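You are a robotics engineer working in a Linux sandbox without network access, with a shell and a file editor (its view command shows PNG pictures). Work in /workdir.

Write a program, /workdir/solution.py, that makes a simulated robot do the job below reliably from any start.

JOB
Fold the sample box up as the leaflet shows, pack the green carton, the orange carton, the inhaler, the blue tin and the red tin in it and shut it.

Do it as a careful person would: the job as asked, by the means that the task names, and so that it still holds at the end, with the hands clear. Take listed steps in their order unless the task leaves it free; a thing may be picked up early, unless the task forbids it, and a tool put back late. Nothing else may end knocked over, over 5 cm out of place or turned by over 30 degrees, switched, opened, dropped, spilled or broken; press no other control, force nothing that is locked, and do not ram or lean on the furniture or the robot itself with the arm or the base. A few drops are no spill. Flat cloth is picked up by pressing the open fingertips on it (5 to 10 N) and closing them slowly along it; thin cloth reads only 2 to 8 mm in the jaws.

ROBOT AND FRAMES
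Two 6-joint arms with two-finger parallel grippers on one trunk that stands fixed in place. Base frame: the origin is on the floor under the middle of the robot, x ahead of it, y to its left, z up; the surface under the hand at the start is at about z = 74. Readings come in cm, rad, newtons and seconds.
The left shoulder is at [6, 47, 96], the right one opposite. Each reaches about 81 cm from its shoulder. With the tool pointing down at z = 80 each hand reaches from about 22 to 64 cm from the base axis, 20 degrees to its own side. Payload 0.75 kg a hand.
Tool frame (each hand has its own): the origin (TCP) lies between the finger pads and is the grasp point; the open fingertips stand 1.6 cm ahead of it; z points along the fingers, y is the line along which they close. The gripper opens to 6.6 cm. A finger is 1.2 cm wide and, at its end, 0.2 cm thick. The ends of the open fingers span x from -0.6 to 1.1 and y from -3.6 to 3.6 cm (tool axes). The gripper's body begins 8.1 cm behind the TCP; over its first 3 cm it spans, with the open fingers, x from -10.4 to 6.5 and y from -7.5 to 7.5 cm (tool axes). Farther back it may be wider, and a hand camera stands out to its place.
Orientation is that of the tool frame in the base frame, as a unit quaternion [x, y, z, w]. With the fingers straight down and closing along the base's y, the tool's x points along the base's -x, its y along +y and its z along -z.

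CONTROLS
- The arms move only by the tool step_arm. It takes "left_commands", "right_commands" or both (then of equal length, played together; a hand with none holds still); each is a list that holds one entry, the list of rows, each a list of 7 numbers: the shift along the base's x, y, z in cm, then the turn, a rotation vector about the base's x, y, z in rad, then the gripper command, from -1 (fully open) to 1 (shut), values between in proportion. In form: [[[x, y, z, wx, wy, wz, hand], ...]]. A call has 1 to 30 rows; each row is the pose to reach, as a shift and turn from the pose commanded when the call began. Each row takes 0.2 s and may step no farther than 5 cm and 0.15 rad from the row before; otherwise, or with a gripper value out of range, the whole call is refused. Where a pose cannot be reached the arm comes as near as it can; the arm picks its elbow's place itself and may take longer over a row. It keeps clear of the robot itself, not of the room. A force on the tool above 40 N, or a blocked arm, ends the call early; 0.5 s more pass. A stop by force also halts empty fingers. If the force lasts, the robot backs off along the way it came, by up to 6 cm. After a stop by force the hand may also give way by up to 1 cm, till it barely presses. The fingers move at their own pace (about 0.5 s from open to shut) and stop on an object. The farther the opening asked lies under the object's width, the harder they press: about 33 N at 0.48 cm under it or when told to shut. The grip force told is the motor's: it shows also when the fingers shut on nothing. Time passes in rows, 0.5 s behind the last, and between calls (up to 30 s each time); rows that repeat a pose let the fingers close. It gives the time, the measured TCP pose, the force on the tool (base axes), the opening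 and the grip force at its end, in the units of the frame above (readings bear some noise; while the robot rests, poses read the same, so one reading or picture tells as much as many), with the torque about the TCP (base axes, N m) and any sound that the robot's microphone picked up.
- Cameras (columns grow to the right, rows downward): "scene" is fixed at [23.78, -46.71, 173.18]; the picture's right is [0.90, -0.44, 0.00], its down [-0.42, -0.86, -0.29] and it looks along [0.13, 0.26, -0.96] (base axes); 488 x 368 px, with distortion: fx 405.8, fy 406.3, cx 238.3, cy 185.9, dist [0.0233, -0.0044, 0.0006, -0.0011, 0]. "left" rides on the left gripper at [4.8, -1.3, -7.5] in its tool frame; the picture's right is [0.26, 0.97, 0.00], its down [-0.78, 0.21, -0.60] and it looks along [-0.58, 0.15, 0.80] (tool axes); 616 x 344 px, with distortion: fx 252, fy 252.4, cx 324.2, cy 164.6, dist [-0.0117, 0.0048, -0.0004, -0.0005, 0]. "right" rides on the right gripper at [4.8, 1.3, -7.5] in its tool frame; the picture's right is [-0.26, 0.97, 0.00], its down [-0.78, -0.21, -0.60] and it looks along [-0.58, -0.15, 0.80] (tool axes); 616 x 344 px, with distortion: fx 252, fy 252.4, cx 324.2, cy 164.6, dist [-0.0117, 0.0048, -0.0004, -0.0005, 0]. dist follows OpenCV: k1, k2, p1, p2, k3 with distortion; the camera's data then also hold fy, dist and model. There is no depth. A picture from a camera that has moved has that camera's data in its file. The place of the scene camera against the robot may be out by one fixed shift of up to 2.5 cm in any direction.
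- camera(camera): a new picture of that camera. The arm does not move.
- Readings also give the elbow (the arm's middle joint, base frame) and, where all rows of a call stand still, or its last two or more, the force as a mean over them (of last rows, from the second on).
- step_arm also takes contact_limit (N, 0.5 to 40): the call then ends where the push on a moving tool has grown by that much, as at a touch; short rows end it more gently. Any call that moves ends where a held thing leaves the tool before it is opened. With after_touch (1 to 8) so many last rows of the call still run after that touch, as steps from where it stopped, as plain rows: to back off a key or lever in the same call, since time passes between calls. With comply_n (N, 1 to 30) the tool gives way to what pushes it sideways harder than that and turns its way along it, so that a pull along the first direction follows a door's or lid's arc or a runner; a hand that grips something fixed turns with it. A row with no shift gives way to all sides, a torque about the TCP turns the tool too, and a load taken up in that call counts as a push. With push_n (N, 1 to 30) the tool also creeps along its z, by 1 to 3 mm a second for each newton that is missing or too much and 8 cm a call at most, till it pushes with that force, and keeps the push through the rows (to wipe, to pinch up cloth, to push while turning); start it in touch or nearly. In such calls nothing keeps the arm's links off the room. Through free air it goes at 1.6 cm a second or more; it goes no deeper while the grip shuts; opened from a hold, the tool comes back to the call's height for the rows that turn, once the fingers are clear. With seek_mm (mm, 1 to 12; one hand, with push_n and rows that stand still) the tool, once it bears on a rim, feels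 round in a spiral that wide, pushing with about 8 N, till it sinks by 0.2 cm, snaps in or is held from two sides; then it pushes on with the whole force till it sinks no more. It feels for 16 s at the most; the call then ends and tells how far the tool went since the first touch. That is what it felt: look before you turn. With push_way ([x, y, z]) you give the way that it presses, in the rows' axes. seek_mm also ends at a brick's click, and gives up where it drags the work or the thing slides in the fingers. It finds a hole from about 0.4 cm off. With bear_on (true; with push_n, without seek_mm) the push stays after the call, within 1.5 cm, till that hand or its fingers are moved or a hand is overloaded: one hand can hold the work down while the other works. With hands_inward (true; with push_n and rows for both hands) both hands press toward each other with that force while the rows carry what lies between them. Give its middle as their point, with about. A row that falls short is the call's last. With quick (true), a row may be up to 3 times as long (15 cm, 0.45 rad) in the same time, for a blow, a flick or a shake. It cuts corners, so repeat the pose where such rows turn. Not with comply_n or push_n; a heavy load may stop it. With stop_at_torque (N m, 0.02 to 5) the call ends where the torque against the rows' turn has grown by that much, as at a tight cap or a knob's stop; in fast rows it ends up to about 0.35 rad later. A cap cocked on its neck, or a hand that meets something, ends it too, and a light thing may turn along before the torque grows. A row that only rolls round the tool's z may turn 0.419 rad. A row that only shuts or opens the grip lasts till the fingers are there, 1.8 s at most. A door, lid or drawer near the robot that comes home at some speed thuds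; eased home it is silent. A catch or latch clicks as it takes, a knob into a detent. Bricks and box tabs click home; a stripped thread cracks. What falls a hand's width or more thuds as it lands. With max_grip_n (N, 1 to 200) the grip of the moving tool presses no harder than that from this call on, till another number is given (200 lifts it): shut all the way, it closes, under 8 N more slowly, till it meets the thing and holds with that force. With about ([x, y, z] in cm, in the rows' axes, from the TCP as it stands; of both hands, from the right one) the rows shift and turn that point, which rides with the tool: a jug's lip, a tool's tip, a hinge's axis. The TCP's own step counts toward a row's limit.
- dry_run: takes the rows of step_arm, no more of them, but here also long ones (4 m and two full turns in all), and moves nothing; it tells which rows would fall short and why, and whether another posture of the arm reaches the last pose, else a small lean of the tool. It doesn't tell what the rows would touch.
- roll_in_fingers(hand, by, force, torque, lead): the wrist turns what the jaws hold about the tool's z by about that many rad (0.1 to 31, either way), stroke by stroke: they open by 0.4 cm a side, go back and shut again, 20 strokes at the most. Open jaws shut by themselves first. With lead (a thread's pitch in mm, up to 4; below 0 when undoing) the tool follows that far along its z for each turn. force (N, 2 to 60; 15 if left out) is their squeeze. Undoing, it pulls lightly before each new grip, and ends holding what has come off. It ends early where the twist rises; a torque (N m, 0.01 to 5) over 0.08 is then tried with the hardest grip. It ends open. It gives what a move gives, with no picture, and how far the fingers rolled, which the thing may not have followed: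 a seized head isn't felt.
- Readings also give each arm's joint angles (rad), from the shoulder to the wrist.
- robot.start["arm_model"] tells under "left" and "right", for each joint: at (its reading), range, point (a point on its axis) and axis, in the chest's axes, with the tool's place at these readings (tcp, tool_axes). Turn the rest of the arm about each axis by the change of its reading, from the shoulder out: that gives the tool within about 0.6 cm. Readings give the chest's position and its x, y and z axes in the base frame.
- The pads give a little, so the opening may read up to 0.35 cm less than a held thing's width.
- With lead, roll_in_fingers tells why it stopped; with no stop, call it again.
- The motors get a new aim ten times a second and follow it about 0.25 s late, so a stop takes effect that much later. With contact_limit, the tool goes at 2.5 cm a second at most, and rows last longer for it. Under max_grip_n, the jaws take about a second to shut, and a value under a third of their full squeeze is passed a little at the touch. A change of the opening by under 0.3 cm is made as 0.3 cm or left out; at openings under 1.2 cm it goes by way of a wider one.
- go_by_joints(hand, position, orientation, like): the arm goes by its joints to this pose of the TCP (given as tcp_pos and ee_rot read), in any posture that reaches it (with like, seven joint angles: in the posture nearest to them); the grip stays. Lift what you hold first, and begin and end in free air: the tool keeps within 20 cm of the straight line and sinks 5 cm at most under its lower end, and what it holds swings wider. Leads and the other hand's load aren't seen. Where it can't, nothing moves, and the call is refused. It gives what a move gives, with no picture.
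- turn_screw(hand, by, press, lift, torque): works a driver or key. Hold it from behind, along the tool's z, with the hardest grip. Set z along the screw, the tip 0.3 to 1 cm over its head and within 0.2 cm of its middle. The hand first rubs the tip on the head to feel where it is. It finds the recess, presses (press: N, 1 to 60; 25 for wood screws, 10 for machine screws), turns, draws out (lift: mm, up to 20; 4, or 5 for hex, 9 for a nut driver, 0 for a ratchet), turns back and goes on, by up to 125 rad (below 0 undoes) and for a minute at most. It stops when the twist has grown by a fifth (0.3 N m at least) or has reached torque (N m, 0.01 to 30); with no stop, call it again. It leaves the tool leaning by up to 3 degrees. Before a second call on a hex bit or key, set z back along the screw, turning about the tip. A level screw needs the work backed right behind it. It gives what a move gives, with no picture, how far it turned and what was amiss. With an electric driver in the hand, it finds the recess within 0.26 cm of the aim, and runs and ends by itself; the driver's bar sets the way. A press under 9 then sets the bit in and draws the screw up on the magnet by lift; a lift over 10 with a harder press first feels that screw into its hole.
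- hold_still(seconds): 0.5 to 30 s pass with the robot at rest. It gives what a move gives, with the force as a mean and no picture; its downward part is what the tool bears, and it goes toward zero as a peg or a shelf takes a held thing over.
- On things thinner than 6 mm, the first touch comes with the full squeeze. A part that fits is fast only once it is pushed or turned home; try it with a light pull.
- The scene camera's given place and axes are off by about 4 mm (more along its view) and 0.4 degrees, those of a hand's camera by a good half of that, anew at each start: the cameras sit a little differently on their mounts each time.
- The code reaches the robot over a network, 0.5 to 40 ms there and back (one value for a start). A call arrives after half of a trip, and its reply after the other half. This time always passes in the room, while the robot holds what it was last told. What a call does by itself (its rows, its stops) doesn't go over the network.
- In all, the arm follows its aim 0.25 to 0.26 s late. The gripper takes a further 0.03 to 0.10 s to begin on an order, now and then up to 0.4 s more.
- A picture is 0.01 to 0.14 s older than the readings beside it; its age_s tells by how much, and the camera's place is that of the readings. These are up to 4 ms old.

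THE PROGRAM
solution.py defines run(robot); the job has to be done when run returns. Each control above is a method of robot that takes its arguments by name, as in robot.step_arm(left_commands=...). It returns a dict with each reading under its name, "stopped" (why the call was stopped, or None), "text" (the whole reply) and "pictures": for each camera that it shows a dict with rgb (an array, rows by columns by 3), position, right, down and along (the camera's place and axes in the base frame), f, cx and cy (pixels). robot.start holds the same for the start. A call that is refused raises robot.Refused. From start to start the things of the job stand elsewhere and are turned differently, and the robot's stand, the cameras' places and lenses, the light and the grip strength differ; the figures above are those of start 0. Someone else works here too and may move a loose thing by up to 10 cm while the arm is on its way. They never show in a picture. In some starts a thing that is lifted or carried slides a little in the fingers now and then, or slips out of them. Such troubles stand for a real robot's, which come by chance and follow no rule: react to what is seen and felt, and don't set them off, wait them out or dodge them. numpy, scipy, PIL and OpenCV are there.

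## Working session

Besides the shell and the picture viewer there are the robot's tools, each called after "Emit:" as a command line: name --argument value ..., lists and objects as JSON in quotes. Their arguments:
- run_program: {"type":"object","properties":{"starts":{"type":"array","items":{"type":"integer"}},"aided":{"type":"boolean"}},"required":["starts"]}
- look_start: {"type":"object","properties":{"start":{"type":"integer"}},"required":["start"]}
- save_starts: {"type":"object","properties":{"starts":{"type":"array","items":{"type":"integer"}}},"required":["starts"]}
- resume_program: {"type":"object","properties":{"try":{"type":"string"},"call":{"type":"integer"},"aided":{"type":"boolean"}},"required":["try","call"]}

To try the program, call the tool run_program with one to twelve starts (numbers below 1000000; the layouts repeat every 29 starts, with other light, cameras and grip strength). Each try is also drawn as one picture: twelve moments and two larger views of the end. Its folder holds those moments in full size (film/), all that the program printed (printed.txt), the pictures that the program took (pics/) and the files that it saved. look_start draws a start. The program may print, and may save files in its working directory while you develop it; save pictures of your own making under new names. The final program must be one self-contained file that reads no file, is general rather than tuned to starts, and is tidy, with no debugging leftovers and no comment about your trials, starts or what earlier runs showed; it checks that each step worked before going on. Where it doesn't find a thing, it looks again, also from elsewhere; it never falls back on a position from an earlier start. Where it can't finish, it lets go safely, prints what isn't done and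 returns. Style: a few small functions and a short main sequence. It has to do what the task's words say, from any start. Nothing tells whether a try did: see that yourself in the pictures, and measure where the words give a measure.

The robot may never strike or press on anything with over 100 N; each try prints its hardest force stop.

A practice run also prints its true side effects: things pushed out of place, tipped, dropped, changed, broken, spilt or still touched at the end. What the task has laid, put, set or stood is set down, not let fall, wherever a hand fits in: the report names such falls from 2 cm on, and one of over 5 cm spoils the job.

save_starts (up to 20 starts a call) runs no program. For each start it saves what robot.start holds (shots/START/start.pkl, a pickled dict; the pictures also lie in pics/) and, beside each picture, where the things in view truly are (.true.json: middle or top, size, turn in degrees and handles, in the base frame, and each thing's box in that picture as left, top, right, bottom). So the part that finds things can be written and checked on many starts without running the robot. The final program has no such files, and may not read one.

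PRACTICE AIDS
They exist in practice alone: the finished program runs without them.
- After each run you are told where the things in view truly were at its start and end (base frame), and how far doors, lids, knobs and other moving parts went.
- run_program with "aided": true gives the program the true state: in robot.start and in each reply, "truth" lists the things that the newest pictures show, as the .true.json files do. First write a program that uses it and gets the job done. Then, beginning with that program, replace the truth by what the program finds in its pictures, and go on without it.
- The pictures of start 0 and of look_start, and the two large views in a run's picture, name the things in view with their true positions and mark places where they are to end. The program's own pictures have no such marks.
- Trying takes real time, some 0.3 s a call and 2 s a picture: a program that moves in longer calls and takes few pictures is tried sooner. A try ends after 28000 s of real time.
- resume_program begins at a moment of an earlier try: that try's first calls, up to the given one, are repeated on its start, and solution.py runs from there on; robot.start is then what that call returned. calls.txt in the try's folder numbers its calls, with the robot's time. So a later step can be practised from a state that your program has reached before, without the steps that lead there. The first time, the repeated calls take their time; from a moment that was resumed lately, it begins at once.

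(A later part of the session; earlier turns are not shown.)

```bash
cd /workdir; cat src/p5.py src/p6.py
```

```text
# ---------------------------------------------------------------- looking, and making room for a step

SIDES = (1, -1)


def tool(z, y, tip, offset=0):
    """The tool pose whose fingers point along z and close along y; tip lies `offset` along y from between their ends."""
    z = unit(z)
    y = unit(y - z * (z @ y))
    R = np.array([np.cross(y, z), y, z]).T
    return pose(R, tip - R @ (TIP + Y * offset))


def jaws(side, tilt, width, x, z=CARD, lean=0):
    """The hand with one fingertip at (x, 0, z) and the other `width` from it, `tilt` degrees above the x axis."""
    c, s = polar(tilt)
    return tool((s, -np.tan(lean * DEG), -c), -side * np.array([c, 0, s]), np.array([x, 0, z]), side * width / 2)


def crease(name, along=0):
    """The frame on the table at a flat panel's crease, x pointing outward."""
    _, point, axis, _ = PANELS[name]
    out = np.cross(Z, axis)
    return pose(np.array([out, np.cross(Z, out), Z]).T, np.array([*point, 0.]) + np.abs(axis) * along)


class Stance:
    """The ways in which an arm can do a step, each given by its extreme tool poses in the box frame."""

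    def __init__(self, side, poses, *choices, slack=0):
        self.side, self.choices, self.slack = side, list(product(*choices)), slack
        self.poses = np.array([poses(*choice) for choice in self.choices])

    def keep(self, wanted):
        self.choices, self.poses = [choice for choice, ok in zip(self.choices, wanted) if ok], self.poses[wanted]

    def room(self, room, B):
        return room.for_hand(SIGN[self.side], B[..., None, None, :, :] @ self.poses) + self.slack

    def spare(self, room, places):
        return batched(lambda B: self.room(room, B).max(-1), places)


class Job:
    """The arms, and what is known of the box and the room."""

    def __init__(self, robot):
        self.robot, self.belief, self.room = robot, Belief(), Room()
        self.right, self.left = Arm(robot, self.belief, 'right'), Arm(robot, self.belief, 'left')
        self.right.other, self.left.other = self.left, self.right
        self.angle, self.box, self.locked, self.views, self.seen = self.belief.angle, self.belief.box, False, [], {}
        self.rng, self.failures = np.random.default_rng(1), 0

    def varied(self, scores):
        """The scores of plans, shaken the more the more moves have just failed, so that the same is not tried again."""
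        return scores + self.rng.normal(0, 0.25 * min(self.failures, 4), np.shape(scores))

    def view(self, name):
        return View(name, self.robot.camera(camera=name)['pictures'][name], self.belief)

    def park(self, arm):
        """Out of the other arm's way, with the camera on the box."""
        x, y = self.box()[:2, 3]
        if arm is self.left:
            arm.travel(pose(rot(X * -15 * DEG) @ rot(Z * -80 * DEG) @ DOWN, (30, y + 37, 98)), over=14)
        else:
            arm.travel(pose(rot(Z * 85 * DEG) @ DOWN, (33, y - 30, 101)), over=22)

    def clear(self):
        """Let go and park both arms, whichever of them can go first."""
        self.release()
        for arm in (self.left, self.right, self.left):
            with suppress(Failed):
                self.park(arm)

    def overlook(self, arm, point, height=15, backs=(9, 5, 0)):
        """Hold the hand, as upright as it can reach, where its camera sees this point of the box."""
        facing, point = heading(arm.goal @ pose(DOWN)), at(self.box(), point)
        axis = unit((point[1] + 47 * arm.sign, 6 - point[0], 0))
        places = np.array([turn(axis, lean * DEG, point) @ lying(*point[:2], facing + spin) @ pose(DOWN, (-back, 0, height))
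                           for spin in (0, 25, -25) for lean in (0, 7, 14, -7, 21) for back in backs])
        arm.travel(places[np.minimum(self.room.for_hand(arm.sign, places[:, None]), 1).argmax()])

    def look(self, guesses={}):
        """Find the box again, if need be from elsewhere; guesses are the likely angles of the creases just worked on."""
        for least in (0.55, 0.5, 0.3):
            self.views = [self.view(name) for name in ('scene', 'left', 'right')]
            if self.belief.update(self.views, guesses, LOCKED if self.locked else (), least):
                return
            self.clear()
        raise Failed('the box cannot be made out')

    def points(self):
        F = self.belief.frames()[EDGES.panel[::5]]
        return np.vstack([at(F, EDGES.point[::5, None])[:, 0], *self.belief.bodies()])

    def choose(self, stance):
        """The way of doing a step that has room and needs the least roll of the wrist."""
        arm = getattr(self, stance.side)
        roll = np.abs(ik(arm.sign, self.box() @ stance.poses[:, 0])[:, 5] - arm.joints()[5])
        score = np.minimum(stance.room(self.room, self.box()), 1.5) - 0.05 * roll - 0.02 * np.arange(len(roll))
        return stance.choices[self.varied(score).argmax()]

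    def make_room(self, *stances, later=(), least=0.3):
        """Carry the box to where these steps have room, and the later ones too if that can be."""
        for _ in range(2):
            now = min(stance.room(self.room, self.box()).max() for stance in stances) - max(0, self.failures - 1)
            plan = now < least and self.angle('back') + self.angle('lid') < 85 and plan_carry(self, stances, later, now)
            if not plan:
                return
            try:
                carry(self, *plan)
            except Failed:
                self.release()
            self.look()
            board, area = find_board(self.views, self.room.board, 6, range(-12, 13, 6))
            if area > 450:
                self.room.board = board

    def attempts(self, count, what, done, act, guesses=dict):
        """Act till a step is done. After a failed move the hands let go, and the box is looked at anew."""
        for _ in range(count):
            if done():
                return
            try:
                act()
                self.failures = 0
            except Failed:
                self.failures += 1
                self.release()
                self.look(guesses())
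        need(done(), what)

    def release(self):
        for arm in (self.left, self.right):
            for away in (0, 2, 3):
                with suppress(Failed):
                    if at(arm.pose(), HULL)[:, 2].min() < TABLE + 9:
                        arm.let_go(away)
                    break


def pinches(job):
    """Poses in the box frame for pinching a side wall that stands, clear of the lid once that is raised."""
    grips = [crease(name, along) @ jaws(side, 0, 0, 2.6 * np.cos(job.angle(name) * DEG), 2.6) for name in ('far side', 'near side')
             if job.angle(name) > 65 for along in (0, -2.5, 2.5)[:2 + job.locked] for side in SIDES]
    return [T for T in grips if job.angle('back') < 20 or at(T, HULL)[:, 1].min() > -8.5]


def plan_carry(job, stances, later, now):
    """The grip and the way to the best place for the box; None if no place is better than the present one."""
    room, start, points = job.room, job.box(), job.points()
    G = np.array(pinches(job) or [jaws(side, 0, OPEN, -OPEN / 2) for side in SIDES])
    B = lying(*lattice(np.arange(24, 47), np.arange(-34, -3), np.arange(-35, 36, 5) if pinches(job) else heading(start)))
    free = batched(lambda some: room.for_box(some, points), B)
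    B, free = B[free > 0.1], free[free > 0.1]
    spare = np.min([stance.spare(room, B) for stance in stances] + [free + 0.7], 0)
    keep = spare > max(now + 0.3, min(spare.max() - 1.5, 0.6))
    if not keep.any():
        return None
    B, free, spare = B[keep], free[keep], spare[keep]
    score = 3 * np.minimum(spare, 2.2) + 0.3 * np.minimum(free, 3) - 0.02 * np.abs(heading(B) - heading(start))
    score -= 0.03 * norm(B[:, :2, 3] - start[:2, 3], axis=1)
    for stance in later:
        ahead = stance.spare(room, B)
        score += 0.5 * np.clip(ahead, -2, 2.2) + (ahead > 0.8)
    B = B[np.argsort(-job.varied(score))]
    for goal in [*B[:100], *B[100::len(B) // 100 + 1]]:
        vias = between(start, goal, 0.5), lying(goal[0, 3], start[1, 3], heading(goal)), lying(start[0, 3], goal[1, 3], heading(start))
        ways = np.array([[between(P, Q, f) for P, Q in ((start, via), (via, goal)) for f in np.linspace(0, 1, 12)] for via in vias])
        free, hand = room.for_box(ways, points), room.for_hand(1, ways[:, None] @ G[:, None])
        fits = (hand > -1) & (free.min(1, keepdims=True) > min(0, free[0, 0] - 0.2))
        if fits.any():
            score = job.varied(np.minimum(hand, 2) + 6 * np.minimum(free, 2).mean(1, keepdims=True)) - 99 * ~fits
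            way, grip = np.unravel_index(score.argmax(), score.shape)
            return G[grip], vias[way], goal


def carry(job, grip, via, goal):
    """Slide the box over the table: by a side wall or, while none stands, with the fingertips pressed on its floor."""
    arm, start = job.right, job.box()
    job.belief.place(max(start, goal, key=lambda B: B[1, 3]), 1)
    job.park(job.left)
    job.belief.place(start, 1)
    arm.travel(shift(0, 0, 3.5) @ start @ grip, 3 if pinches(job) else OPEN, max(9.5, job.points()[:, 2].max() + 4))
    if pinches(job):
        arm.move(start @ grip, 0, max_grip_n=200)
        arm.move(via @ grip, goal @ grip, speed=8, holding=True)
        arm.move(3, shift(0, 0, 4) @ goal @ grip, free=True)
    else:
        arm.land(start @ grip)
        arm.press(via @ grip, goal @ grip, force=5, speed=6, rub=4 * unit(goal[:3, 3] - start[:3, 3]))
        arm.move(shift(0, 0, 3) @ arm.goal, free=True)
    job.belief.place(goal, 1)
    if job.angle('back') < 20:
        job.overlook(arm, (0, 0, 0))
    else:
        job.park(arm)


# ---------------------------------------------------------------- the survey at the start

def viewpoints(job, arm, count):
    """Move the arm through varied poses from which its camera sees the blank."""
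    rng = job.rng
    for _ in range(20000):
        R = rot((*rng.uniform(-0.6, 0.6, 2) * (1 if arm is job.right else 1.5), 0)) @ rot(Z * rng.uniform(-1.7, 1.7)) @ DOWN
        sight = R @ (-0.42, -0.15 * arm.sign, 0.9)
        target = at(job.box(), (*rng.uniform(-6, 6, 2), 0)) + Y * (6 if arm is job.left else -2)
        T = pose(R, target - sight * rng.uniform(22, 30) - R @ MOUNT[arm.side][:3, 3])
        turned = norm(rotvec(R @ arm.goal[:3, :3].T))
        if sight[2] < -0.7 and 0.6 < turned < 1.5 and at(T, HULL)[:, 2].min() > TABLE + 8:
            way = np.array(arm.route(T, 8))
            if job.room.for_hand(arm.sign, way[-1:]) > 3 and job.room.for_hand(arm.sign, way[2:]) > 0:
                arm.travel(T, over=8)
                count -= 1
                yield job.view(arm.side)
        if not count:
            return


def calibrate(job):
    """Find the blank and calibrate the arms and cameras on its edges. Gives the views; none if it was hidden or moved."""
    belief, rng = job.belief, job.rng
    belief.forget()
    job.left.travel(pose(DOWN, (30, 26, 100) + rng.uniform(-2, 2, 3)), over=20)
    job.right.travel(pose(rot(Z * 70 * DEG) @ DOWN, (32, -48, 102) + rng.uniform(-2, 2, 3)), over=20)
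    views = [job.view('scene')]
    B, area = find_blank(views, belief, lying(35, -18, 0), 22, range(-45, 46, 5))
    if area < 300:
        return []
    belief.place(B, 4)
    job.room.leaflet = shift(-2, 0, 0) @ find_leaflet(views)[0]
    belief.fit(views, (10, 7, 4, 3), find_blank(views, belief, B, 5, range(-6, 7, 2))[0])
    for arm, count in ((job.right, 8), (job.left, 6)):
        for view in viewpoints(job, arm, count):
            belief.fit([view], (14, 10, 7, 4, 3, 3), find_blank([view], belief, job.box(), 6, range(-8, 9, 2))[0])
            views.append(view)
        job.park(arm)
        views += [job.view('scene'), job.view(arm.side)]
    first, last = (find_blank([view], belief, job.box(), 12, range(-24, 25, 2))[0] for view in (views[0], views[-2]))
    return views if norm(first[:3, 3] - last[:3, 3]) + 0.2 * abs(heading(first) - heading(last)) < 1.2 else []


def survey(job):
    """Find the blank, the table's edge, the leaflet and the board."""
    room, views = job.room, []
    for _ in range(3):
        with suppress(Failed):
            views = views or calibrate(job)
    need(views, 'the blank is not to be seen')
    room.edge, room.leaflet = find_edge(views), find_leaflet(views)[0]
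    room.board = find_board(views, lying(47, 15, 0, TABLE + 0.9), 22, range(0, 180, 6))[0]
    job.belief.update(views[-2:], {}, (), 0.5)
# ---------------------------------------------------------------- folding a panel up from the table

LOCKED = {'front': 89.5, 'top': 82, 'inner': 97, 'far side': 89.5, 'near side': 89.5, 'far front ear': 90, 'near front ear': 90}


def stroke(arm, C, side, panel, angle):
    """Hold the card down with one fingertip, catch the panel's edge with the other, and swing it up while closing."""
    def low(tilt, width, x, above=0):
        return C @ jaws(side, tilt, width, x, max(CARD, -width * np.sin(tilt * DEG)) + above), width

    def pivot(axis=0):
        return at(inv(C) @ arm.pose(), TIP + Y * side * arm.opening() / 2)[axis]
    length = panel.span(angle)
    x, tilt = polar(angle) @ (length, CARD / 2) + 0.5 - OPEN, -4.5 if angle < 9 else -0.5
    arm.travel(low(tilt, OPEN, x + 1, 4.5)[0])
    arm.move(low(tilt, OPEN, x + 0.8, 2.5), low(tilt, OPEN, x, 1.2), free=True)
    if angle < 9:
        arm.land(low(tilt, OPEN, x)[0])
        for k in range(2, 6):
            arm.press(low(tilt, OPEN, x - 0.4 * k), force=4, speed=2, rub=-5 * C[:3, 0], finger=-side * 3.3, rest=1)
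            if pivot() < x - 0.7:
                break
        x = pivot()
        arm.press(low(tilt, OPEN, x), *[low(4.2 * f - 4.7, OPEN - 0.8 * f, x + 0.2 * f) for f in fractions(6)],
                  force=15, speed=5, rub=-2.5 * C[:3, 0], max_grip_n=11)
    else:
        arm.land(low(tilt, OPEN, x)[0], finger=side * 3.3)
        x = pivot()
        arm.press(low(0, OPEN, x), low(1, 5.9, x), force=15, speed=3, max_grip_n=11, finger=side * 3.3, rest=2)
    x, behind = pivot(), arm.opening() + 0.1 - length * np.cos(angle * DEG)
    width = arm.opening() - (behind * (0.32 + angle / 70) if angle < 27 else 0.8)
    arm.width = width - 0.45 if angle < 27 else max(0, length * np.cos((panel.most - 47) * DEG))
    with suppress(Failed):
        arm.press(C @ jaws(side, 47, width, x), force=15, speed=3, finger=side * width / 2, rest=8, holding=True,
                  max_grip_n=panel.grip if angle < 27 else 11)
    arm.sunk(arm.goal[2, 3] - arm.pose()[2, 3])
    arm.width, x, z = arm.opening(), pivot(), pivot(2) - CARD
    with suppress(Failed):
        arm.press(low(47, min(OPEN, arm.width + 1), x, z), low(3, OPEN, x, z), force=3, finger=side * 3, max_grip_n=200, speed=8)
    arm.move(low(0, OPEN, x, z + 2), free=True)


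def bend_over(arm, C, side, panel, angle):
    """Hold the card down with one fingertip and lead the standing panel far over with the other, so that it sets upright."""
    length = panel.span(angle)
    back, lever = min(4.8, 5.9 - polar(angle) @ (length, CARD / 2)), 1.7 + 0.3 * length

    def hand(tilt, width, z=CARD):
        return C @ jaws(side, tilt, width, -back, z), width

    def leading(angle):
        d = polar(angle, lever) + polar(angle - 90, CARD / 2) + (back, -CARD / 2)
        return hand(np.arctan2(d[1], d[0]) / DEG, norm(d))
    way = [leading(a) for a in np.linspace(85, panel.most, 6)]
    arm.travel(hand(0, OPEN, 7)[0])
    arm.move(hand(2, OPEN, 1.5), free=True)
    arm.land(hand(2, OPEN)[0], finger=side * 3)
    arm.press(hand(5, back + 1.2), way[0], force=4, speed=6, finger=side * 3)
    with suppress(Failed):
        arm.press(*way[:4], speed=5, finger=side * 1.5)
        arm.press(*way[3:], force=16 if length > 4.5 else 13, speed=4, rest=12)
    with suppress(Failed):
        arm.press(way[4], way[2], way[0], hand(10, OPEN), force=3, finger=side * 2, speed=8)
    arm.move(hand(0, OPEN, 2), free=True)


class Panel:
    """A panel that is folded up from the table till it rests at `goal` degrees, being bent to `most` for that.

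    Others are the panels that may bend along with it; grip is how hard it may be squeezed by its edge.
    """

    def __init__(self, name, length, goal, most, middle=0, offset=0, others=(), grip=11):
        self.name, self.length, self.goal, self.most, self.others, self.grip = name, length, goal, most, others, grip

        def poses(along, side):
            return [self.frame(along) @ T for T in (jaws(side, -4.5, OPEN, length - 6.1, 0.52), jaws(side, 27, 4.5, -0.3),
                                                    jaws(side, 47, 4.5, -0.3), *[jaws(side, tilt, 3, -4.2 * (goal > 60)) for tilt in (30, 44)])]
        self.frame = lambda along: crease(name, middle + along) @ shift(offset, 0, 0)
        self.stance = Stance('right', poses, (0,) if middle else (0, -2.5, 2.5), SIDES)

    def angle(self, job):
        return job.angle(self.name) + (job.angle('inner') if self.name == 'top' else 0)

    def span(self, angle):
        return self.length - (0.55 * min(1, angle / 30) if self.name == 'front' else 0)

    def fold(self, job, later=()):
        def act():
            if self.name == 'front' and self.angle(job) < 9 and FRONT_WALL[0].angle(job) < 68:
                FRONT_WALL[0].fold(job, later)
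            job.make_room(self.stance, later=later)
            along, side = job.choose(self.stance)
            angle = self.angle(job)
            (stroke if angle < 13.5 * self.span(angle) else bend_over)(job.right, job.box() @ self.frame(along), side, self, angle)
            job.overlook(job.right, self.frame(0)[:3, 3])
            job.look(guesses(min(angle + 28, self.goal + 8)))

        def guesses(angle=None):
            angle = job.angle(self.name) if angle is None else angle
            return {self.name: angle, **{name: job.angle(name) for name in self.others}}
        goals = iter(self.goal - np.maximum(0, np.arange(15) - 6))
        job.attempts(14, f'the {self.name} does not stand', lambda: self.angle(job) >= next(goals), act, guesses)


SIDE_WALLS = [Panel(end + 'side', 4.87, 77, 149, others=(end + 'front ear', end + 'back ear')) for end in ('far ', 'near ')]
FRONT_WALL = [Panel('top', 5.03, 77, 152, offset=0.34, others=['inner'], grip=7), Panel('front', 5.55, 43, 135, others=['top'])]
LID_PARTS = [Panel('flap', 3.99, 65, 132), Panel('far wing', 4.06, 89, 172, -20.1), Panel('near wing', 4.06, 89, 172, -20.1)]


# ---------------------------------------------------------------- the ears

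def sweep(name, side, f, out=2.6, z=CARD):
    """One fingertip pins the floor while the other, from `out` beside the wall, leads an ear in as f goes from 0 to 1."""
    corner = np.array([1 if 'far' in name else -1, 1 if 'front' in name else -1])

    def spot(angle, r):
        return corner * ((9.15, 6.83) + polar(angle + 90, r))
    pin = spot(142, 3)
    ahead = np.sqrt(OPEN ** 2 - (9.15 + out - abs(pin[0])) ** 2) - 6.83 + abs(pin[1])
    first, far = -np.arctan2(out, ahead) / DEG, np.hypot(out, ahead)
    d = spot(first + (134 - first) * f, far + (3 - far) * min(1, 2 * f) ** 2) - pin
    width = min(OPEN, norm(d))
    return lying(*pin, np.arctan2(d[1], d[0]) / DEG, 0) @ jaws(side, 4 - 40 * max(0, f - 0.8), width, 0, z), width


EARS = {name: Stance('right', lambda side: [sweep(name, side, f)[0] for f in (0, 0.5, 1)], SIDES)
        for name in ('far front ear', 'far back ear', 'near back ear', 'near front ear')}


def fold_ear(job, name, later):
    panel = SIDE_WALLS['near' in name]
    arm, wall = job.right, panel.name

    def act():
        if job.angle(wall) < 70 and max(map(job.angle, panel.others)) < 30:
            panel.fold(job, later)
        job.make_room(EARS[name], later=later)
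        (side,), out = job.choose(EARS[name]), 4.68 * np.cos(job.angle(wall) * DEG) + 2.1 - 0.05 * min(0, job.angle(name))

        def hand(f, z=CARD):
            T, width = sweep(name, side, f, min(out, 4.1), z)
            return job.box() @ T, width
        way = [hand(f) for f in np.linspace(0, 1, 12)]
        arm.travel(hand(0, 6.5)[0])
        arm.settle()
        arm.move(hand(0, 1.2), free=True)
        arm.land(way[0][0], finger=side * 3)
        with suppress(Failed):
            arm.press(*way, force=15, finger=side * 1.5, rest=12, speed=9)
        arm.press(*way[-2:-8:-1], force=4, finger=side * 1.5)
        arm.move(shift(0, 0, 7) @ arm.goal, free=True)
        job.overlook(arm, at(inv(job.box()), arm.goal[:3, 3]))
        job.look({name: 72, wall: 78})
    job.attempts(4, f'the {name} does not stay in', lambda: job.angle(name) > 52, act, lambda: {name: 20, wall: 80})
    straighten(job, wall, later)


PINCH = {wall.name: Stance('right', lambda side: [crease(wall.name) @ jaws(side, 0, 4.4, -1.2, 1)], SIDES, slack=1)
         for wall in SIDE_WALLS}


def straighten(job, wall, later=()):
    """Pinch a side wall that leans out and bend it a little past upright."""
    def act():
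        job.make_room(PINCH[wall], later=later)
        arm, C, (side,) = job.right, job.box() @ crease(wall), job.choose(PINCH[wall])
        arm.travel(C @ jaws(side, 0, 4.4, 4.87 * np.cos(job.angle(wall) * DEG) - 2.5, 5.5), 4.4)
        arm.move(C @ jaws(side, 0, 4.4, -1.2, 1), (C @ jaws(side, 0, 0.3, -0.15, 1), 0.3), 0, C @ jaws(side, 14, 0.3, -0.35, 1), rest=6)
        arm.move((C @ jaws(side, 0, 4, -1.5, 1.5), 4), C @ jaws(side, 0, 4, -1.5, 6.5), free=True)
        job.overlook(arm, crease(wall)[:3, 3])
        job.look({wall: 81})
    with suppress(Failed):
        job.attempts(2, f'the {wall} leans', lambda: job.angle(wall) > 76, act, lambda: {wall: 80})


def fold_walls(job):
    """Leaflet steps 2 to 4: the side walls, the ears, and the front wall with its top creased."""
    steps = [panel.stance for panel in SIDE_WALLS] + list(EARS.values()) + [panel.stance for panel in FRONT_WALL]
    for panel in sorted(SIDE_WALLS, key=lambda panel: -min(0, panel.stance.room(job.room, job.box()).max())):
        panel.fold(job, steps[2:])
    for k, name in enumerate(EARS):
        fold_ear(job, name, steps[3 + k:])
    for panel in FRONT_WALL:
        panel.fold(job, steps[-1:])
```

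```bash
cd /workdir; cat src/p7.py src/p8.py src/p9.py
```

```text
# ---------------------------------------------------------------- rolling the front wall over the ears

ACROSS = lying(0, 0, 90, 0)     # x along v


def leaning(degrees):
    """Fingers that point down, and by so much toward the back of the box."""
    return -np.r_[0, polar(degrees)[::-1]]


def pinning(side):
    return tool(leaning(-35), side * X, np.array([0, -3, 0.45]))


def rolling(lean, side, tilt, width, x, z):
    """Jaws that close along v. As they come upright they lean sideways, which lengthens the arm's reach."""
    return ACROSS @ jaws(side, tilt, width, x, z, lean * np.clip(1.45 + tilt / 25, 0, 1))


PIN = Stance('right', lambda side: [pinning(side)], SIDES)
ROLL = Stance('left', lambda lean, side: [rolling(lean, side, *args) for args in (
    (-45, OPEN, 5.6, 6.4), (-36, 5.5, 2.9, 6.5), (-20, 5, 2.4, 4.9), (2, 1, 6.3, 0.7))], (0, 10, 20), SIDES)


def bear_on(arm, T, width):
    """Hold the floor of the box down till this hand is moved again."""
    arm.travel(T @ shift(0, 0, -8), width)
    arm.settle()
    arm.land(T)
    arm.press(T, force=15, rest=4, bear_on=True)


def roll_over(arm, B, lean, side, start, upright):
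    """Push the front wall nearly upright with one finger and lead the inner wall down behind the ears with the other."""
    def pushing(angle, tilt, width=OPEN, gap=0):
        outer = (7.16, CARD / 2) + polar(angle, 3.6) + polar(angle - 90, CARD / 2) + polar(tilt, gap)
        return B @ rolling(lean, side, tilt, width, *outer - polar(tilt, width)), width

    def leading(angle, tilt, gap=0):
        out = np.interp(angle, (190, 212), (4.4 * np.cos(upright * DEG), 0))
        inner = (6.48 + out, 5.05) + polar(angle, 3.9) + polar(angle - 90, CARD / 2)
        width = (7.3 + out - inner[0]) / np.cos(tilt * DEG) - gap
        return B @ rolling(lean, side, tilt, width, *inner), width
    first = pushing(start, -42, gap=0.75)[0]
    arm.travel(first @ shift(0, 0, -5), over=12)
    arm.settle()
    for way in ([first], [pushing(max(a, start), -43) for a in (0, 58, 68)], [pushing(a, -45) for a in (76, upright)],
                [pushing(upright, -47, w) for w in (6, 5.6)]):
        arm.follow(*way, tries=3)
    for step in ((160, -36), (175, -27), (190, -20), (197, -17), (205, -14), (212, -11, 0.1), (220, -9, 0.2)):
        arm.insist(leading(*step), tries=3, rest=2)
    need(arm.pose()[2, 3] < leading(*step)[0][2, 3] + 1.2, 'the inner wall is caught on the ears')


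def squeeze_home(arm, B, lean, side):
    """Squeeze the two walls together low down, rocking the fingers till the tabs click into their slots."""
    def hand(tilt, width, z):
        return B @ rolling(lean, side, tilt, width, 7.3 - width * np.cos(tilt * DEG), z + lean / 100)
    arm.insist((hand(-4, 3.9, 1.4), 3.9))
    for _ in range(3):
        for width, z in ((3.6, 0.65), (2.6, 0.6)):
            arm.insist((hand(0, width, z), width), tries=3)
        arm.insist((hand(0, 1.9, 0.6), 0), tries=1, rest=8, max_grip_n=200)
        for _ in range(5):
            for tilt, z in ((-11, 0.8), (1, 0.6)):
                arm.insist(hand(tilt, arm.opening() - 0.15, z), tries=1, rest=3)
            if arm.clicks >= 2 and arm.opening() < 1:
                return
    if arm.opening() > 0.9:
        arm.insist((hand(0, OPEN, 1), OPEN), (B @ rolling(lean, side, -20, OPEN, 1.5, 4.5), OPEN))
        raise Failed('the tabs do not take')


def lock_front(job):
    """Leaflet step 5."""
    def act():
        for panel in SIDE_WALLS:
            straighten(job, panel.name)
        job.make_room(ROLL, PIN)
        arm, way = job.left, job.choose(ROLL)
        job.park(job.right)
        arm.travel(shift(0, 6, 9) @ job.box() @ ROLL.poses[ROLL.choices.index(way), 0], over=14)
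        job.look()
        bear_on(job.right, job.box() @ pinning(*job.choose(PIN)), 3)
        guesses.update(front=50, top=68, inner=20)
        if job.angle('front') < 72:
            roll_over(arm, job.box(), *way, job.angle('front'), next(uprights))
        else:
            arm.travel(job.box() @ rolling(*way, 0, 6, 3, 6.5), 6)
            arm.settle()
            arm.move(job.box() @ rolling(*way, 0, 6, 3, 1.8), speed=6)
        guesses.update(front=80, top=82, inner=85)
        squeeze_home(arm, job.box(), *way)
        job.release()
        for name, angle in LOCKED.items():
            job.belief.expect(name, angle, 0.5)
        job.locked = True
        job.park(arm)
        job.look({'front': 90})
        job.locked = job.angle('front') > 80
    guesses, uprights = {}, iter((84, 80, 87, 78, 84))
    job.attempts(5, 'the front wall is not locked', lambda: job.locked, act, lambda: guesses)


def crease_lid(job):
    """The folds of leaflet step 7, which are made while the table still backs the lid."""
    for k, panel in enumerate(LID_PARTS):
        panel.fold(job, [p.stance for p in LID_PARTS[k + 1:]])


# ---------------------------------------------------------------- raising the back wall and the lid

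def on_lid(back, lid, flap=0, panel='lid'):
    angles = {'back': back, 'lid': lid, 'flap': flap}
    return panel_frames([angles.get(name, 0) * DEG for name in NAMES])[NAMES.index(panel)]


def spreading(end, side, width, z=CARD):
    return lying(6 * end, -9.9, 90 - 9 * end, 0) @ jaws(side, 25, width, 0, z), width


def on_wing(side, back, lid=0):
    return on_lid(back, lid) @ tool(leaning(-45), side * X, np.array([8.6, -19.5, 2]))


def holding_down(v):
    return tool(leaning(23), Y, np.array([-4, v, 0.4]))


SPREAD = {end: Stance('right', lambda side: [spreading(end, side, w)[0] for w in (0.2, OPEN)], SIDES) for end in SIDES}
HOLD = Stance('left', lambda v: [holding_down(v)], (-1, 0.3))
RAISE = Stance('right', lambda side: [on_wing(side, back, 4) for back in (0, 45, 90)], SIDES)


def spread_ear(job, end):
    """Stand behind a back ear and open the fingers, so that it sets square and lets the back wall come up."""
    name = ('far' if end > 0 else 'near') + ' back ear'

    def act():
        job.make_room(SPREAD[end], later=[*SPREAD.values(), HOLD, RAISE])
        arm, B, (side,) = job.right, job.box(), job.choose(SPREAD[end])
        arm.travel(B @ spreading(end, side, 0.2, 6.5)[0], 0.2)
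        arm.settle()
        arm.land(B @ spreading(end, side, 0.2)[0])
        arm.press((B @ spreading(end, side, OPEN)[0], OPEN), force=10, finger=side * 2, speed=4, rest=10)
        arm.press((B @ spreading(end, side, 3)[0], 3), force=4, finger=side * 2, speed=6)
        arm.move(shift(0, 0, 7) @ arm.goal, free=True)
        job.overlook(arm, (6 * end, -7, 0))
        job.belief.expect(name, 86, 3)
        job.look()
    with suppress(Failed):
        job.attempts(3, f'the {name} is in the way', lambda: job.angle(name) > 79, act)


def raise_lid(job):
    """Leaflet step 6: with the floor held down, the lid is led up by a wing till the back wall stands."""
    def act():
        job.make_room(RAISE, HOLD, LOWER, TUCK, *SLOTS.values(), least=-0.1)
        job.make_room(RAISE, HOLD, later=(LOWER, TUCK, *SLOTS.values()), least=-0.5)
        arm, B, (side,) = job.right, job.box(), job.choose(RAISE)
        first = B @ on_wing(side, job.angle('back'), job.angle('lid'))
        arm.travel(first @ shift(0, 0, -5), 3)
        bear_on(job.left, B @ holding_down(*job.choose(HOLD)), 0.2)
        arm.settle()
        arm.move(first, 0, max_grip_n=200)
        arm.move(*[B @ on_wing(side, back, 4) for back in range(10, 81, 10) if back > job.angle('back')], speed=8, holding=True)
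        arm.follow(B @ on_wing(side, 90, 4), holding=True, rest=7)
        arm.move(*[B @ on_wing(side, back, 95 - back) for back in (80, 70, 60, 50, 40, 28)], speed=8, rest=12)
        arm.move(B @ on_wing(side, 34, 50), B @ on_wing(side, 40, 33), speed=8)
        arm.move(3, arm.goal @ shift(0, 0, -6))
        job.park(arm)
        job.clear()
        job.look({'back': 38, 'lid': 30})
    for end in SIDES:
        spread_ear(job, end)
    job.attempts(5, 'the back wall does not stand', lambda: job.angle('back') > 30, act, lambda: {'back': 20, 'lid': 5})


# ---------------------------------------------------------------- shutting

def lid_spot(back, lid, gap=0):
    return at(on_lid(back, lid), (0, -16.24, -0.25 - gap))


def pushing_lid(side, back, lid, gap=0):
    return tool(leaning(-55 + max(0, back + lid - 70) / 3), side * X, lid_spot(back, lid, gap))


def astride(side, lid, behind=-7.5, width=None):
    """One fingertip on the lid and the other behind the back wall, or, with a width given, still above it."""
    d = lid_spot(90, lid)[1:] - (behind, 4.1)
    lean, width = (25, width) if width else (np.arctan2(d[1], d[0]) / DEG, norm(d))
    return tool(leaning(-lean), side * Y, lid_spot(90, lid), side * width / 2), width


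def fronting(way, v, z):
    lean, side = way
    return tool(leaning(lean), side * X, np.array([0, v, z]))


def on_flap(way, lid, flap, gap=0):
    lever = np.interp(lid, (65, 74), (2.85, 2.2))
    return fronting(way, *at(on_lid(90, lid, flap, 'flap'), (0, -25.36 - lever, -0.25 - gap))[1:])


LOWER = Stance('right', lambda side, turned: [pushing_lid(side, 42, 20), pushing_lid(side, 90, 55), astride(turned, 55, width=0.2)[0],
                                              astride(turned, 62)[0], astride(turned, 92)[0]], SIDES, SIDES)
TUCK = Stance('left', lambda *way: [fronting(way, 10.5, 4), fronting(way, 7.5, 4), on_flap(way, 66, 108)], (45, 36), SIDES)


def lower_lid(job, side, turned):
    """Push the lid over till its wings are in, and end astride its crease."""
    arm, B, back, lid = job.right, job.box(), job.angle('back'), job.angle('lid')
    first = B @ pushing_lid(side, back, lid, 1)
    arm.travel(shift(*-5 * B[:3, 1]) @ first, 0.2, over=23)
    arm.move(first, free=True)
    arm.settle()
    for angles in ((back, lid), (65, lid + 3), (90, min(lid + 10, 50)), (90, 55)):
        arm.follow(B @ pushing_lid(side, *angles))
    arm.move(*[(B @ astride(turned, 55, width=w)[0], w) for w in (0.2, 6.4)], speed=8)
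    for behind in (-8.2, -7.5):
        T, width = astride(turned, 62, behind)
        arm.follow((B @ T, width))


def tuck_flap(job, way, turned):
    """Bend the flap back with the left hand while the right lowers the lid, and push the lid home."""
    left, right, B = job.left, job.right, job.box()

    def lower(lid):
        T, width = astride(turned, lid)
        right.follow((B @ T, width), speed=5)
    left.move(B @ fronting(way, 10.5, 5), B @ fronting(way, 10.5, 10.5), B @ on_flap(way, 62, job.angle('flap'), 1.2), free=True)
    left.settle()
    left.follow(B @ on_flap(way, 62, 88), speed=5)
    for lid, flap in ((65, 111), (71, 109), (76, 104)):
        left.follow(B @ on_flap(way, lid, flap), speed=5)
        lower(lid)
    left.move(left.goal @ shift(0, 0, -2), speed=5)
    for lid in (84, 93):
        lower(lid)
    right.move(OPEN, shift(*Z - 0.3 * B[:3, 1]) @ right.goal)
    right.move(shift(*8 * Z - 4 * B[:3, 1]) @ right.goal, free=True)


def shut_lid(job):
    """Leaflet step 8."""
    def act():
        job.make_room(LOWER, TUCK, least=-1)
        way, (side, turned), B = job.choose(TUCK), job.choose(LOWER), job.box()
        job.left.travel(B @ fronting(way, 9.5, 4), over=10)
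        job.left.settle()
        job.left.move(B @ fronting(way, 7.5, 4), speed=5)
        lower_lid(job, side, turned)
        tuck_flap(job, way, turned)
        job.park(job.left)
        job.overlook(job.right, (0, 0, 0), 22)
        job.belief.expect('flap', 88, 3)
        job.look({'back': 88, 'lid': 92})
    job.attempts(4, 'the lid does not stay shut', lambda: job.angle('back') + job.angle('lid') > 174, act,
                 lambda: {'back': 45, 'lid': 45})


# ---------------------------------------------------------------- packing

LEANS = np.arange(-40, 41, 10)
FINGERS = np.array([(0.2 + x * (0.65 + 0.42 * back), y * (0.2 + 0.47 * back), 1.6 - back)
                    for back in np.arange(0, 9.1, 0.5) for x in SIDES for y in SIDES])


def gripping(sample, spin, lean, tilt=0):
    """The tool pose, in a sample's frame, with the open fingers astride it and touching what it lies on."""
    R = rot(X * tilt * DEG) @ rot(Y * lean * DEG)
    tip = (-lean / 50, 0, 0.75 * np.sin(abs(lean) * DEG) + OPEN / 2 * np.sin(abs(tilt) * DEG))
    return lying(*sample.grip, spin, 0) @ pose(R, tip) @ tool(-Z, Y, 0)


def in_slot(sample, yaw):
    return lying(*sample.slot, yaw, CARD + 0.55)


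def outside(P):
    """How far points (box frame) lie outside the walls."""
    return np.maximum(np.abs(P[..., 0]) - 9.15, np.abs(P[..., 1]) - 6.7)


def box_gap(T, width):
    """The room that the hand has, at poses in the box frame, from the walls and the raised lid."""
    P = at(T, np.r_[FINGERS + np.sign(FINGERS) * Y * width / 2, HULL[2:]])
    ring = outside(P)
    walls = np.maximum(ring * np.sign(ring[..., :4].mean(-1, keepdims=True)) - 0.2, P[..., 2] - 5.2)
    lid = np.max([P[..., 1] + 6.7 + 0.35 * P[..., 2], np.abs(P[..., 0]) - 10, P[..., 2] - 20], 0)
    return np.minimum(walls, lid).min(-1)


def slot_stance(sample):
    """The ways of setting a sample down in its place that keep the hand off the walls."""
    yaws = range(0, 360, 30) if sample.round else (90, -90)
    stance = Stance('left', lambda spin, lean, yaw: [in_slot(sample, yaw) @ gripping(sample, spin, lean)],
                    [0] if sample.round else (0, 180), LEANS[1:-1], yaws, slack=0.9)
    stance.keep(box_gap(stance.poses[:, 0], sample.width + 0.3) > -0.45)
    return stance


SLOTS = {sample.name: slot_stance(sample) for sample in SAMPLES}


def plan_packing(job, sample, T):
    """The grip on a sample that lies at T, and the pose (box frame) in which the hand sets it down."""
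    def worth(spare):
        return np.minimum(spare, 1.5) + 3 * np.minimum(spare, 0)
    room, B, slot = job.room, job.box(), SLOTS[sample.name]
    ways = ([0], LEANS, range(0, 360, 20), [0]) if sample.round else ((0, 180), LEANS, (-27, -20, -10, 0, 10, 20, 27), range(-18, 19, 9))
    spin, lean, skew, tilt = lattice(*ways)
    picks = np.array([T @ gripping(sample, *args) for args in zip(spin + skew, lean, tilt)])
    raised = shift(0, 0, 1.5) @ picks
    pick = np.minimum(room.for_hand(-1, raised[:, None]), box_gap(inv(B) @ raised, sample.width + 1.5)) + 0.7
    if T[2, 3] < room.board[2, 3] - 0.3:
        pick = np.minimum(pick, (np.abs(at(inv(room.board) @ picks, HULL[:2])[..., :2]) - (8, 14)).max(-1).min(-1) - 0.7)
    pick = job.varied(worth(pick)) - 0.015 * np.abs(lean) - 0.007 * tilt ** 2 - 0.04 * np.abs(skew) * (not sample.round)
    pick -= 0.25 * np.maximum(norm(wrist(-1, picks), axis=1) - 56.5, 0)
    place = worth(slot.room(room, B)) + np.minimum(box_gap(slot.poses[:, 0], sample.width + 0.3), 0.5)
    end_spin, end_lean, _ = np.transpose(slot.choices)
    roll = np.abs(ik(-1, picks)[:, None, 5] - ik(-1, B @ slot.poses[:, 0])[:, 5])
    score = pick[:, None] + place - 0.003 * (lean[:, None] - end_lean) ** 2 - 99 * (spin[:, None] != end_spin) - 0.1 * roll
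    i, j = np.unravel_index(score.argmax(), score.shape)
    job.debug = (lean[i], skew[i], tilt[i], end_lean[j], round(pick[i], 1), round(place[j], 1), round(roll[i, j], 1))
    return inv(T) @ picks[i], slot.poses[j, 0]


def searches(job, T):
    """The latest views, and then the left hand's and the scene's from above T and from other places over the table."""
    yield from sorted(job.views, key=lambda view: view.name != 'left')
    for p in (T[:2, 3], *at(job.room.board, (Y * 8, Y * -8))[:, :2], job.box()[:2, 3], (50, 0), (32, 25)):
        job.overlook(job.left, at(inv(job.box()), (*p, TABLE)), 22, (3, 0, 7))
        job.views = [job.view('left'), job.view('scene')]
        yield from job.views


def locate(job, sample):
    """Find a sample, first near where it was last seen."""
    last, trust = job.seen.get(sample.name, job.room.board), 1.25 if packed(job, sample) else 1
    for k, view in enumerate(searches(job, last)):
        T, quality = sample.find(view, last if k < 5 else lying(45, 5, 0), 15 if k < 5 else 35, job.room, trust)
        if quality > 0.24:
            job.seen[sample.name] = T
            return T
    raise Failed(f'the {sample.name} is not to be seen')


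def approach(job, sample):
    """Bring the open hand over a sample till its camera finds it where it was expected."""
    arm, T = job.left, locate(job, sample)
    for _ in range(5):
        need(not packed(job, sample))
        grip, place = plan_packing(job, sample, T)
        arm.travel(T @ grip @ shift(1.5, 0, -6), OPEN)
        job.views, last = [job.view('left')], T
        T = locate(job, sample)
        T = T @ lying(0, 0, (heading(last) - heading(T)) * sample.round, 0)
        if np.abs(at(T, sample.points) - at(last, sample.points)).max() < 1.5:
            return T @ grip, place
    raise Failed(f'the {sample.name} cannot be made out')


def haul(job, T, held):
    """The way to T with these points held in the hand: low over the other samples, and just high enough over the box's walls."""
    way = job.left.route(T, 4.4)[:-1]
    way = way[:1] * 3 + [between(A, B, f) for A, B in zip(way, way[1:]) for f in fractions(4)]
    rise = [np.interp(outside(at(inv(job.box()) @ P, held)).min(), (2, 8), (7, 4.8)) - at(P, np.r_[held, HULL])[:, 2].min() for P in way]
    return [shift(0, 0, max(0, TABLE + up)) @ P for P, up in zip(way, rise)]


def packed(job, sample):
    """Whether it was seen in the box, clear of where the lid's wings and flap come down."""
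    P = at(inv(job.box()) @ job.seen.get(sample.name, job.room.board), sample.points)
    return np.abs(P[:, 0]).max() < 8.5 and -7.5 < P[:, 1].min() and P[:, 1].max() < 5.9


def take(arm, sample, T):
    """Feel for what the sample lies on, and grip: level jaws just above that, tilted jaws with their lower tip on it."""
    arm.move((T @ shift(0, 0, -2.8), min(OPEN, sample.width + 3)), free=True)
    arm.settle()
    tilt = T[2, 1]
    if abs(tilt) < 0.05:
        arm.land(T)
        high = arm.pose()[2, 3] - T[2, 3]
        arm.sunk(-high)
        need(high < 1.1)
        arm.move(shift(0, 0, min(high, 0.4) + 0.2) @ T, free=True)
        arm.move(sample.width - 1.2, max_grip_n=20, rest=3)
    else:
        arm.land(T, -3 * np.sign(tilt), 7)
        arm.press((shift(0, 0, -1.7 * abs(tilt)) @ arm.goal, sample.width - 1.2), force=5, speed=4, max_grip_n=20, rest=3)
    need(abs(arm.opening() - sample.width) < 0.7)
    arm.width = 0


def pack(job, sample):
    def act():
        arm, (pick, place) = job.left, approach(job, sample)
        take(arm, sample, pick)
        T, S = job.box() @ place, job.seen[sample.name]
        arm.move(*haul(job, T, at(inv(arm.pose()) @ S, sample.points)), free=True, holding=True)
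        need(abs(arm.opening() - sample.width) < 0.7)
        arm.settle()
        arm.move(T, speed=6, holding=True)
        job.seen[sample.name] = T @ inv(pick) @ S
        arm.move(sample.width + 0.6, max_grip_n=200, rest=2)
        arm.move(T @ shift(0, 0, -3), shift(0, 0, 5) @ T @ shift(0, 0, -3), free=True)
        job.overlook(arm, (0, 0, 0), 17)
        job.look()
        locate(job, sample)
    job.attempts(5, f'the {sample.name} is not in the box', lambda: packed(job, sample), act)


def pack_all(job):
    job.make_room(*SLOTS.values(), later=(LOWER, TUCK), least=-1)
    job.clear()
    job.room.load = 0
    for _ in range(2):
        for sample in SAMPLES:
            pack(job, sample)
        for sample in SAMPLES:
            with suppress(Failed):
                locate(job, sample)
    need(all(packed(job, sample) for sample in SAMPLES), 'not all of the samples lie in the box')


# ---------------------------------------------------------------- the job

STEPS = (('find the things', survey), ('fold the walls', fold_walls), ('lock the front wall', lock_front),
         ('crease the lid', crease_lid), ('raise the lid', raise_lid), ('pack the samples', pack_all),
         ('shut the lid', shut_lid))


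def run(robot):
    job = Job(robot)
    for k, (_, step) in enumerate(STEPS):
        try:
            step(job)
        except (Failed, robot.Refused) as error:
            job.release()
            print(f'Stopped, as {error}. Not done: ' + ', '.join(name for name, _ in STEPS[k:]))
            return
```

```bash
cd /workdir; python dev/lg.py 091_start86 780 1100 | cut -c1-1500; python dev/lg.py 091_start85 850 1400 | cut -c1-2500; python dev/lg.py 091_start89 700 1500 | cut -c1-3500
```

```text
##### 091_start86 front=90 top=82 inner=97(-13) FS=89 FFE=90 NS=89 NFE=90 NBE=62 t781;
== crease the lid 781 s+ inner=97(-13) flap=0(+18) t808; s+ inner=97(-13) flap=0(+24) t827; s+ inner=97(-13) flap=0(+26) t846; s+ inner=97(-13) flap=0(+25) t865; s+ inner=97(-13) flap=0(+26) t884; s+ inner=97(-13) flap=0(+28) t902; s+ inner=97(-13) flap=0(+32) t922; s+ inner=97(-13) flap=0(+32) t942; s+ inner=97(-13) flap=0(+26) @34,-13,4 t962; s+ inner=97(-13) flap=0(+23) t981; s+ inner=97(-13) flap=0(+25) t1000; s+ inner=97(-13) flap=0(+27) t1019; s+ inner=97(-13) flap=0(+30) t1038; s+ inner=97(-13) flap=0(+32) @34,-16,2 t1057;
STOPPED the flap does not stand 1057 File "solution.py", line 25, in need

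##### 091_start85 FW=73 @29,-9,-7 t867; carry (40.0 -9.0 0.0)  @40,-9,0 t881; B FW=98 t902; s- NW=23 t924; s- NW=43 t944; s- NW=78 t964; B NW=92(+20) t984;
== raise the lid 984 spread_ear 1 FBE=83 NW=91(+19) t1001; spread_ear -1 !1006.7[right reach: row 25 (row 25: joint 6 at its end (1 is at the shoulder); short by 0.2 cm an act] NW=91(+20) t1007; !1008.5[right reach: row 3 (row 3: joint 6 at its end (1 is at the shoulder); short by 0.5 cm and  act] NW=91(+20) t1008; !1010.4[right reach: row 4 (row 4: joint 6 at its end (1 is at the shoulder); short by 0.4 cm and  act] NW=91(+21) t1010; carry (31.0 -12.0 0.0)  @31,-12,-0 t1025; carry (31.0 -12.0 0.0)  t1042; carry (31.0 -12.0 0.0)  t1053; carry (31.0 -12.0 0.0)  t1068; bear_on back=0(+14) lid=41(-12) flap=69(-65) FW=91(-27) OFF(0.2 -0.3 -7.1) share 0.33 again t1134; bear_on back=0(+13) lid=34 flap=64(-77) FW=82(-11) t1184; tight -0.0 HOLD (-1,) bear_on back=0(+18) lid=37(-11) flap=64(-78) FW=88(-17) @29,-10,1 OFF(0.3 -0.1 -3.3) share 0.57 t1236; carry (30.0 -11.0 -5.0) back=0(+18) lid=37(-11) flap=64(-79) @30,-10,-6 t1251; bear_on back=0(+16) lid=38(-9) flap=64(-80) NBE=66(-8) t1303; tight 0.2 RAISE (1,) tight 0.2 HOLD (0.3,) bear_on back=0(+16) flap=64(-81) NBE=66(-8) t1355;
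STOPPED the back wall does not stand 1355 File "solution.py", line 25, in need

##### 091_start89  @37,-33,20 t700; s+ flap=19 t727; s+ flap=47 t746; s+ flap=60 @35,-30,19 t763; B flap=74 t783; s- FW=32 t811; s- FW=88 t831; B FW=100 @32,-28,17 t851; carry (37.0 -31.0 20.0)  @37,-31,20 t867; s- NW=30 t888; s- NW=47 t907; s- !921.4[r force at 40 N stroke] NW=79 t925; B NW=97 t946;
== raise the lid 946 spread_ear 1 FBE=84 t964; spread_ear -1 !968.9[r force at 47 N act]  t972; NBE=89 @35,-30,21 t986; carry (28.0 -14.0 5.0)  @28,-14,5 t1001; carry (29.0 -14.0 5.0)  t1012; carry (30.0 -12.0 20.0)  @30,-12,20 t1023; tight -0.3 HOLD (-1,) bear_on !1033.7[left reach: row 2 (row 2: the arm would meet the robot's body; short by 1.1 cm and 0.017 r bear_on] FAILED in bear_on a move was stopped !1034.6[left reach: row 1 (row 1: the arm would meet the robot's body; short by 1.6 cm and 0.035 r release]  t1041; carry (30.0 -14.0 15.0)  t1060; tight -0.1 HOLD (-1,) bear_on !1076.0[left reach: row 1 (row 1: the arm would meet the robot's body; short by 0.9 cm and 0.017 r bear_on] FAILED in bear_on a move was stopped !1076.8[left reach: row 1 (row 1: the arm would meet the robot's body; short by 1.7 cm and 0.035 r release]  t1083; carry (29.0 -14.0 10.0)  @29,-14,10 t1102; carry (29.0 -14.0 5.0)  t1118; carry (30.0 -12.0 25.0)  @30,-12,24 t1134; carry (30.0 -12.0 25.0)  t1150; tight -0.8 HOLD (0.3,) bear_on !1161.4[left reach: row 1 (row 1: the arm would meet the robot's body; short by 0.4 cm and 0.017 r land] FAILED in bear_on a move was stopped  t1168; carry (30.0 -14.0 15.0)  @30,-14,15 t1183; carry (29.0 -13.0 10.0)  t1195; carry (30.0 -12.0 25.0)  @30,-12,25 t1205; carry (30.0 -12.0 20.0)  t1221; tight -0.3 HOLD (-1,) bear_on !1238.9[left reach: row 2 (row 2: the arm would meet the robot's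 body; short by 1.1 cm and 0.017 r bear_on] FAILED in bear_on a move was stopped !1239.6[left reach: row 1 (row 1: the arm would meet the robot's body; short by 1.6 cm and 0.035 r release]  t1246; carry (30.0 -14.0 15.0)  @30,-14,15 t1265; carry (29.0 -14.0 10.0)  t1282; carry (30.0 -12.0 25.0)  @30,-12,25 t1293; carry (30.0 -12.0 25.0)  t1304; tight -0.2 HOLD (-1,) bear_on back=43 lid=22 FW=90(+10) t1355;
== pack the samples 1355
  1360.7 green carton (45.5 -4.0 -159.0) in box (17.5 0.7 177.6) off (-0.8 -0.2 0.0) z 75.8 tilt 0
  1364.2 green carton (45.2 -4.0 -159.0) in box (17.3 0.8 177.6) off (-0.6 -0.3 -0.0) z 75.8 tilt 0 take green carton (-20, -20, -9, -20, -0.5, 1.2, 1.2) opening 3.83 dz -0.37 inner=89(+8) FW=90(+9) t1386;
  1385.6 green carton (34.3 -9.1 121.1) in box (5.1 0.4 98.1) off (-0.9 -1.2 3.1) z 75.2 tilt 0
  1385.6 orange carton (43.5 2.2 -159.0) in box (18.1 7.2 177.9) off (-1.1 -0.2 0.0) z 75.8 tilt 0
  1390.2 orange carton (43.0 2.0 -159.0) in box (17.5 7.2 177.9) off (-0.6 -0.1 -0.0) z 75.8 tilt 0 take orange carton (-20, 0, 0, -20, 1.2, 2.0, 1.5) opening 3.08 dz 0.29 inner=89(+8) FW=90(+9) t1410;
  1410.0 orange carton (29.5 -10.0 117.1) in box (0.4 1.5 94.0) off (-0.5 -0.9 4.1) z 75.2 tilt 0
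  1410.0 inhaler (40.8 8.2 -161.0) in box (17.8 13.8 176.0) off (-1.2 0.1 -2.0) z 75.8 tilt 0
  1414.5 inhaler (40.0 8.0 -157.0) in box (17.0 13.9 180.0) off (-0.4 0.0 2.0) z 75.8 tilt 0 take inhaler (-10, 0, 0, -10, 1.4, -2.2, 1.3) opening 2.35 dz 0.22 inner=89(+8) FW=90(+10) @30,-21,26 share 0.83 again t1442;
  1442.3 inhaler (23.8 -9.4 109.0) in box (-0.8 12.9 82.9) off (0.1 -0.7 -4.0) z 74.9 tilt 0
  1442.3 inhaler (23.8 -9.4 109.0) in box (-0.8 12.9 82.9) off (0.1 -0.7 -4.0) z 74.9 tilt 0
  1446.8 inhaler (24.1 -9.4 113.0) in box (-0.6 12.8 86.9) off (0.0 -0.9 0.0) z 74.9 tilt 0 take inhaler (-20, 0, -9, -30, 0.6, -11.3, 0.4) !1448.4[left reach: row 2 (row 2: the arm would meet the robot's body; short by 0.6 cm and 0.017 r take] opening 6.0 dz 2.94 inner=89(+8) FW=90(+10) t1452;
  1454.6 inhaler (24.1 -9.7 113.0) in box (-0.8 12.4 86.9) off (-0.2 -0.8 0.0) z 74.9 tilt 0
  1456.9 inhaler (24.1 -9.4 113.0) in box (-0.7 12.7 86.9) off (0.0 -0.9 0.0) z 74.9 tilt 0 take inhaler (-20, 0, -9, -30, 0.7, -11.3, 0.3) !1458.5[left reach: row 2 (row 2: the arm would meet the robot's body; short by 1.1 cm and 0.0 rad take] opening 6.0 dz 3.27 !1459.3[left reach: row 1 (row 1: the arm would meet the robot's body; short by 0.4 cm and 0.0 rad release] inner=89(+8) FW=90(+10) t1463;
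  1465.3 inhaler (24.1 -9.7 115.0) in box (-0.8 12.4 88.9) off (-0.2 -0.8 2.0) z 74.9 tilt 0
  1467.5 inhaler (24.1 -9.4 117.0) in box (-0.7 12.7 90.9) off (0.0 -0.9 4.0) z 74.9 tilt 0 take inhaler (-20, 0, -9, -30, 0.8, -11.3, 0.3) !1469.2[left reach: row 2 (row 2: the arm would meet the robot's body; short by 1.8 cm and 0.017 r take] opening 6.0 dz 3.81 inner=89(+8) FW=90(+10) t1473;
  1475.3 inhaler (24.1 -9.9 115.0) in box (-0.9 12.2 88.9) off (-0.4 -0.7 2.0) z 74.9 tilt 0
  1477.8 inhaler (24.1 -9.4 111.0) in box (-0.7 12.7 84.9) off (0.0 -0.9 -2.0) z 74.9 tilt 0 take inhaler (-20, -10, -9, -30, 1.1, -11.3, 0.5) !1481.3[left reach: row 1 (row 1: the arm would meet the robot's body; short by 1.0 cm and 0.017 r land] opening 5.4 dz -0.01 !1482.0[left reach: row 1 (row 1: the arm would meet the robot's body; short by 1.5 cm and 0.035 r release] inner=89(+8) FW=90(+12) t1485;
STOPPED the inhaler is not in the box 1485 File "solution.py", line 25, in need
```

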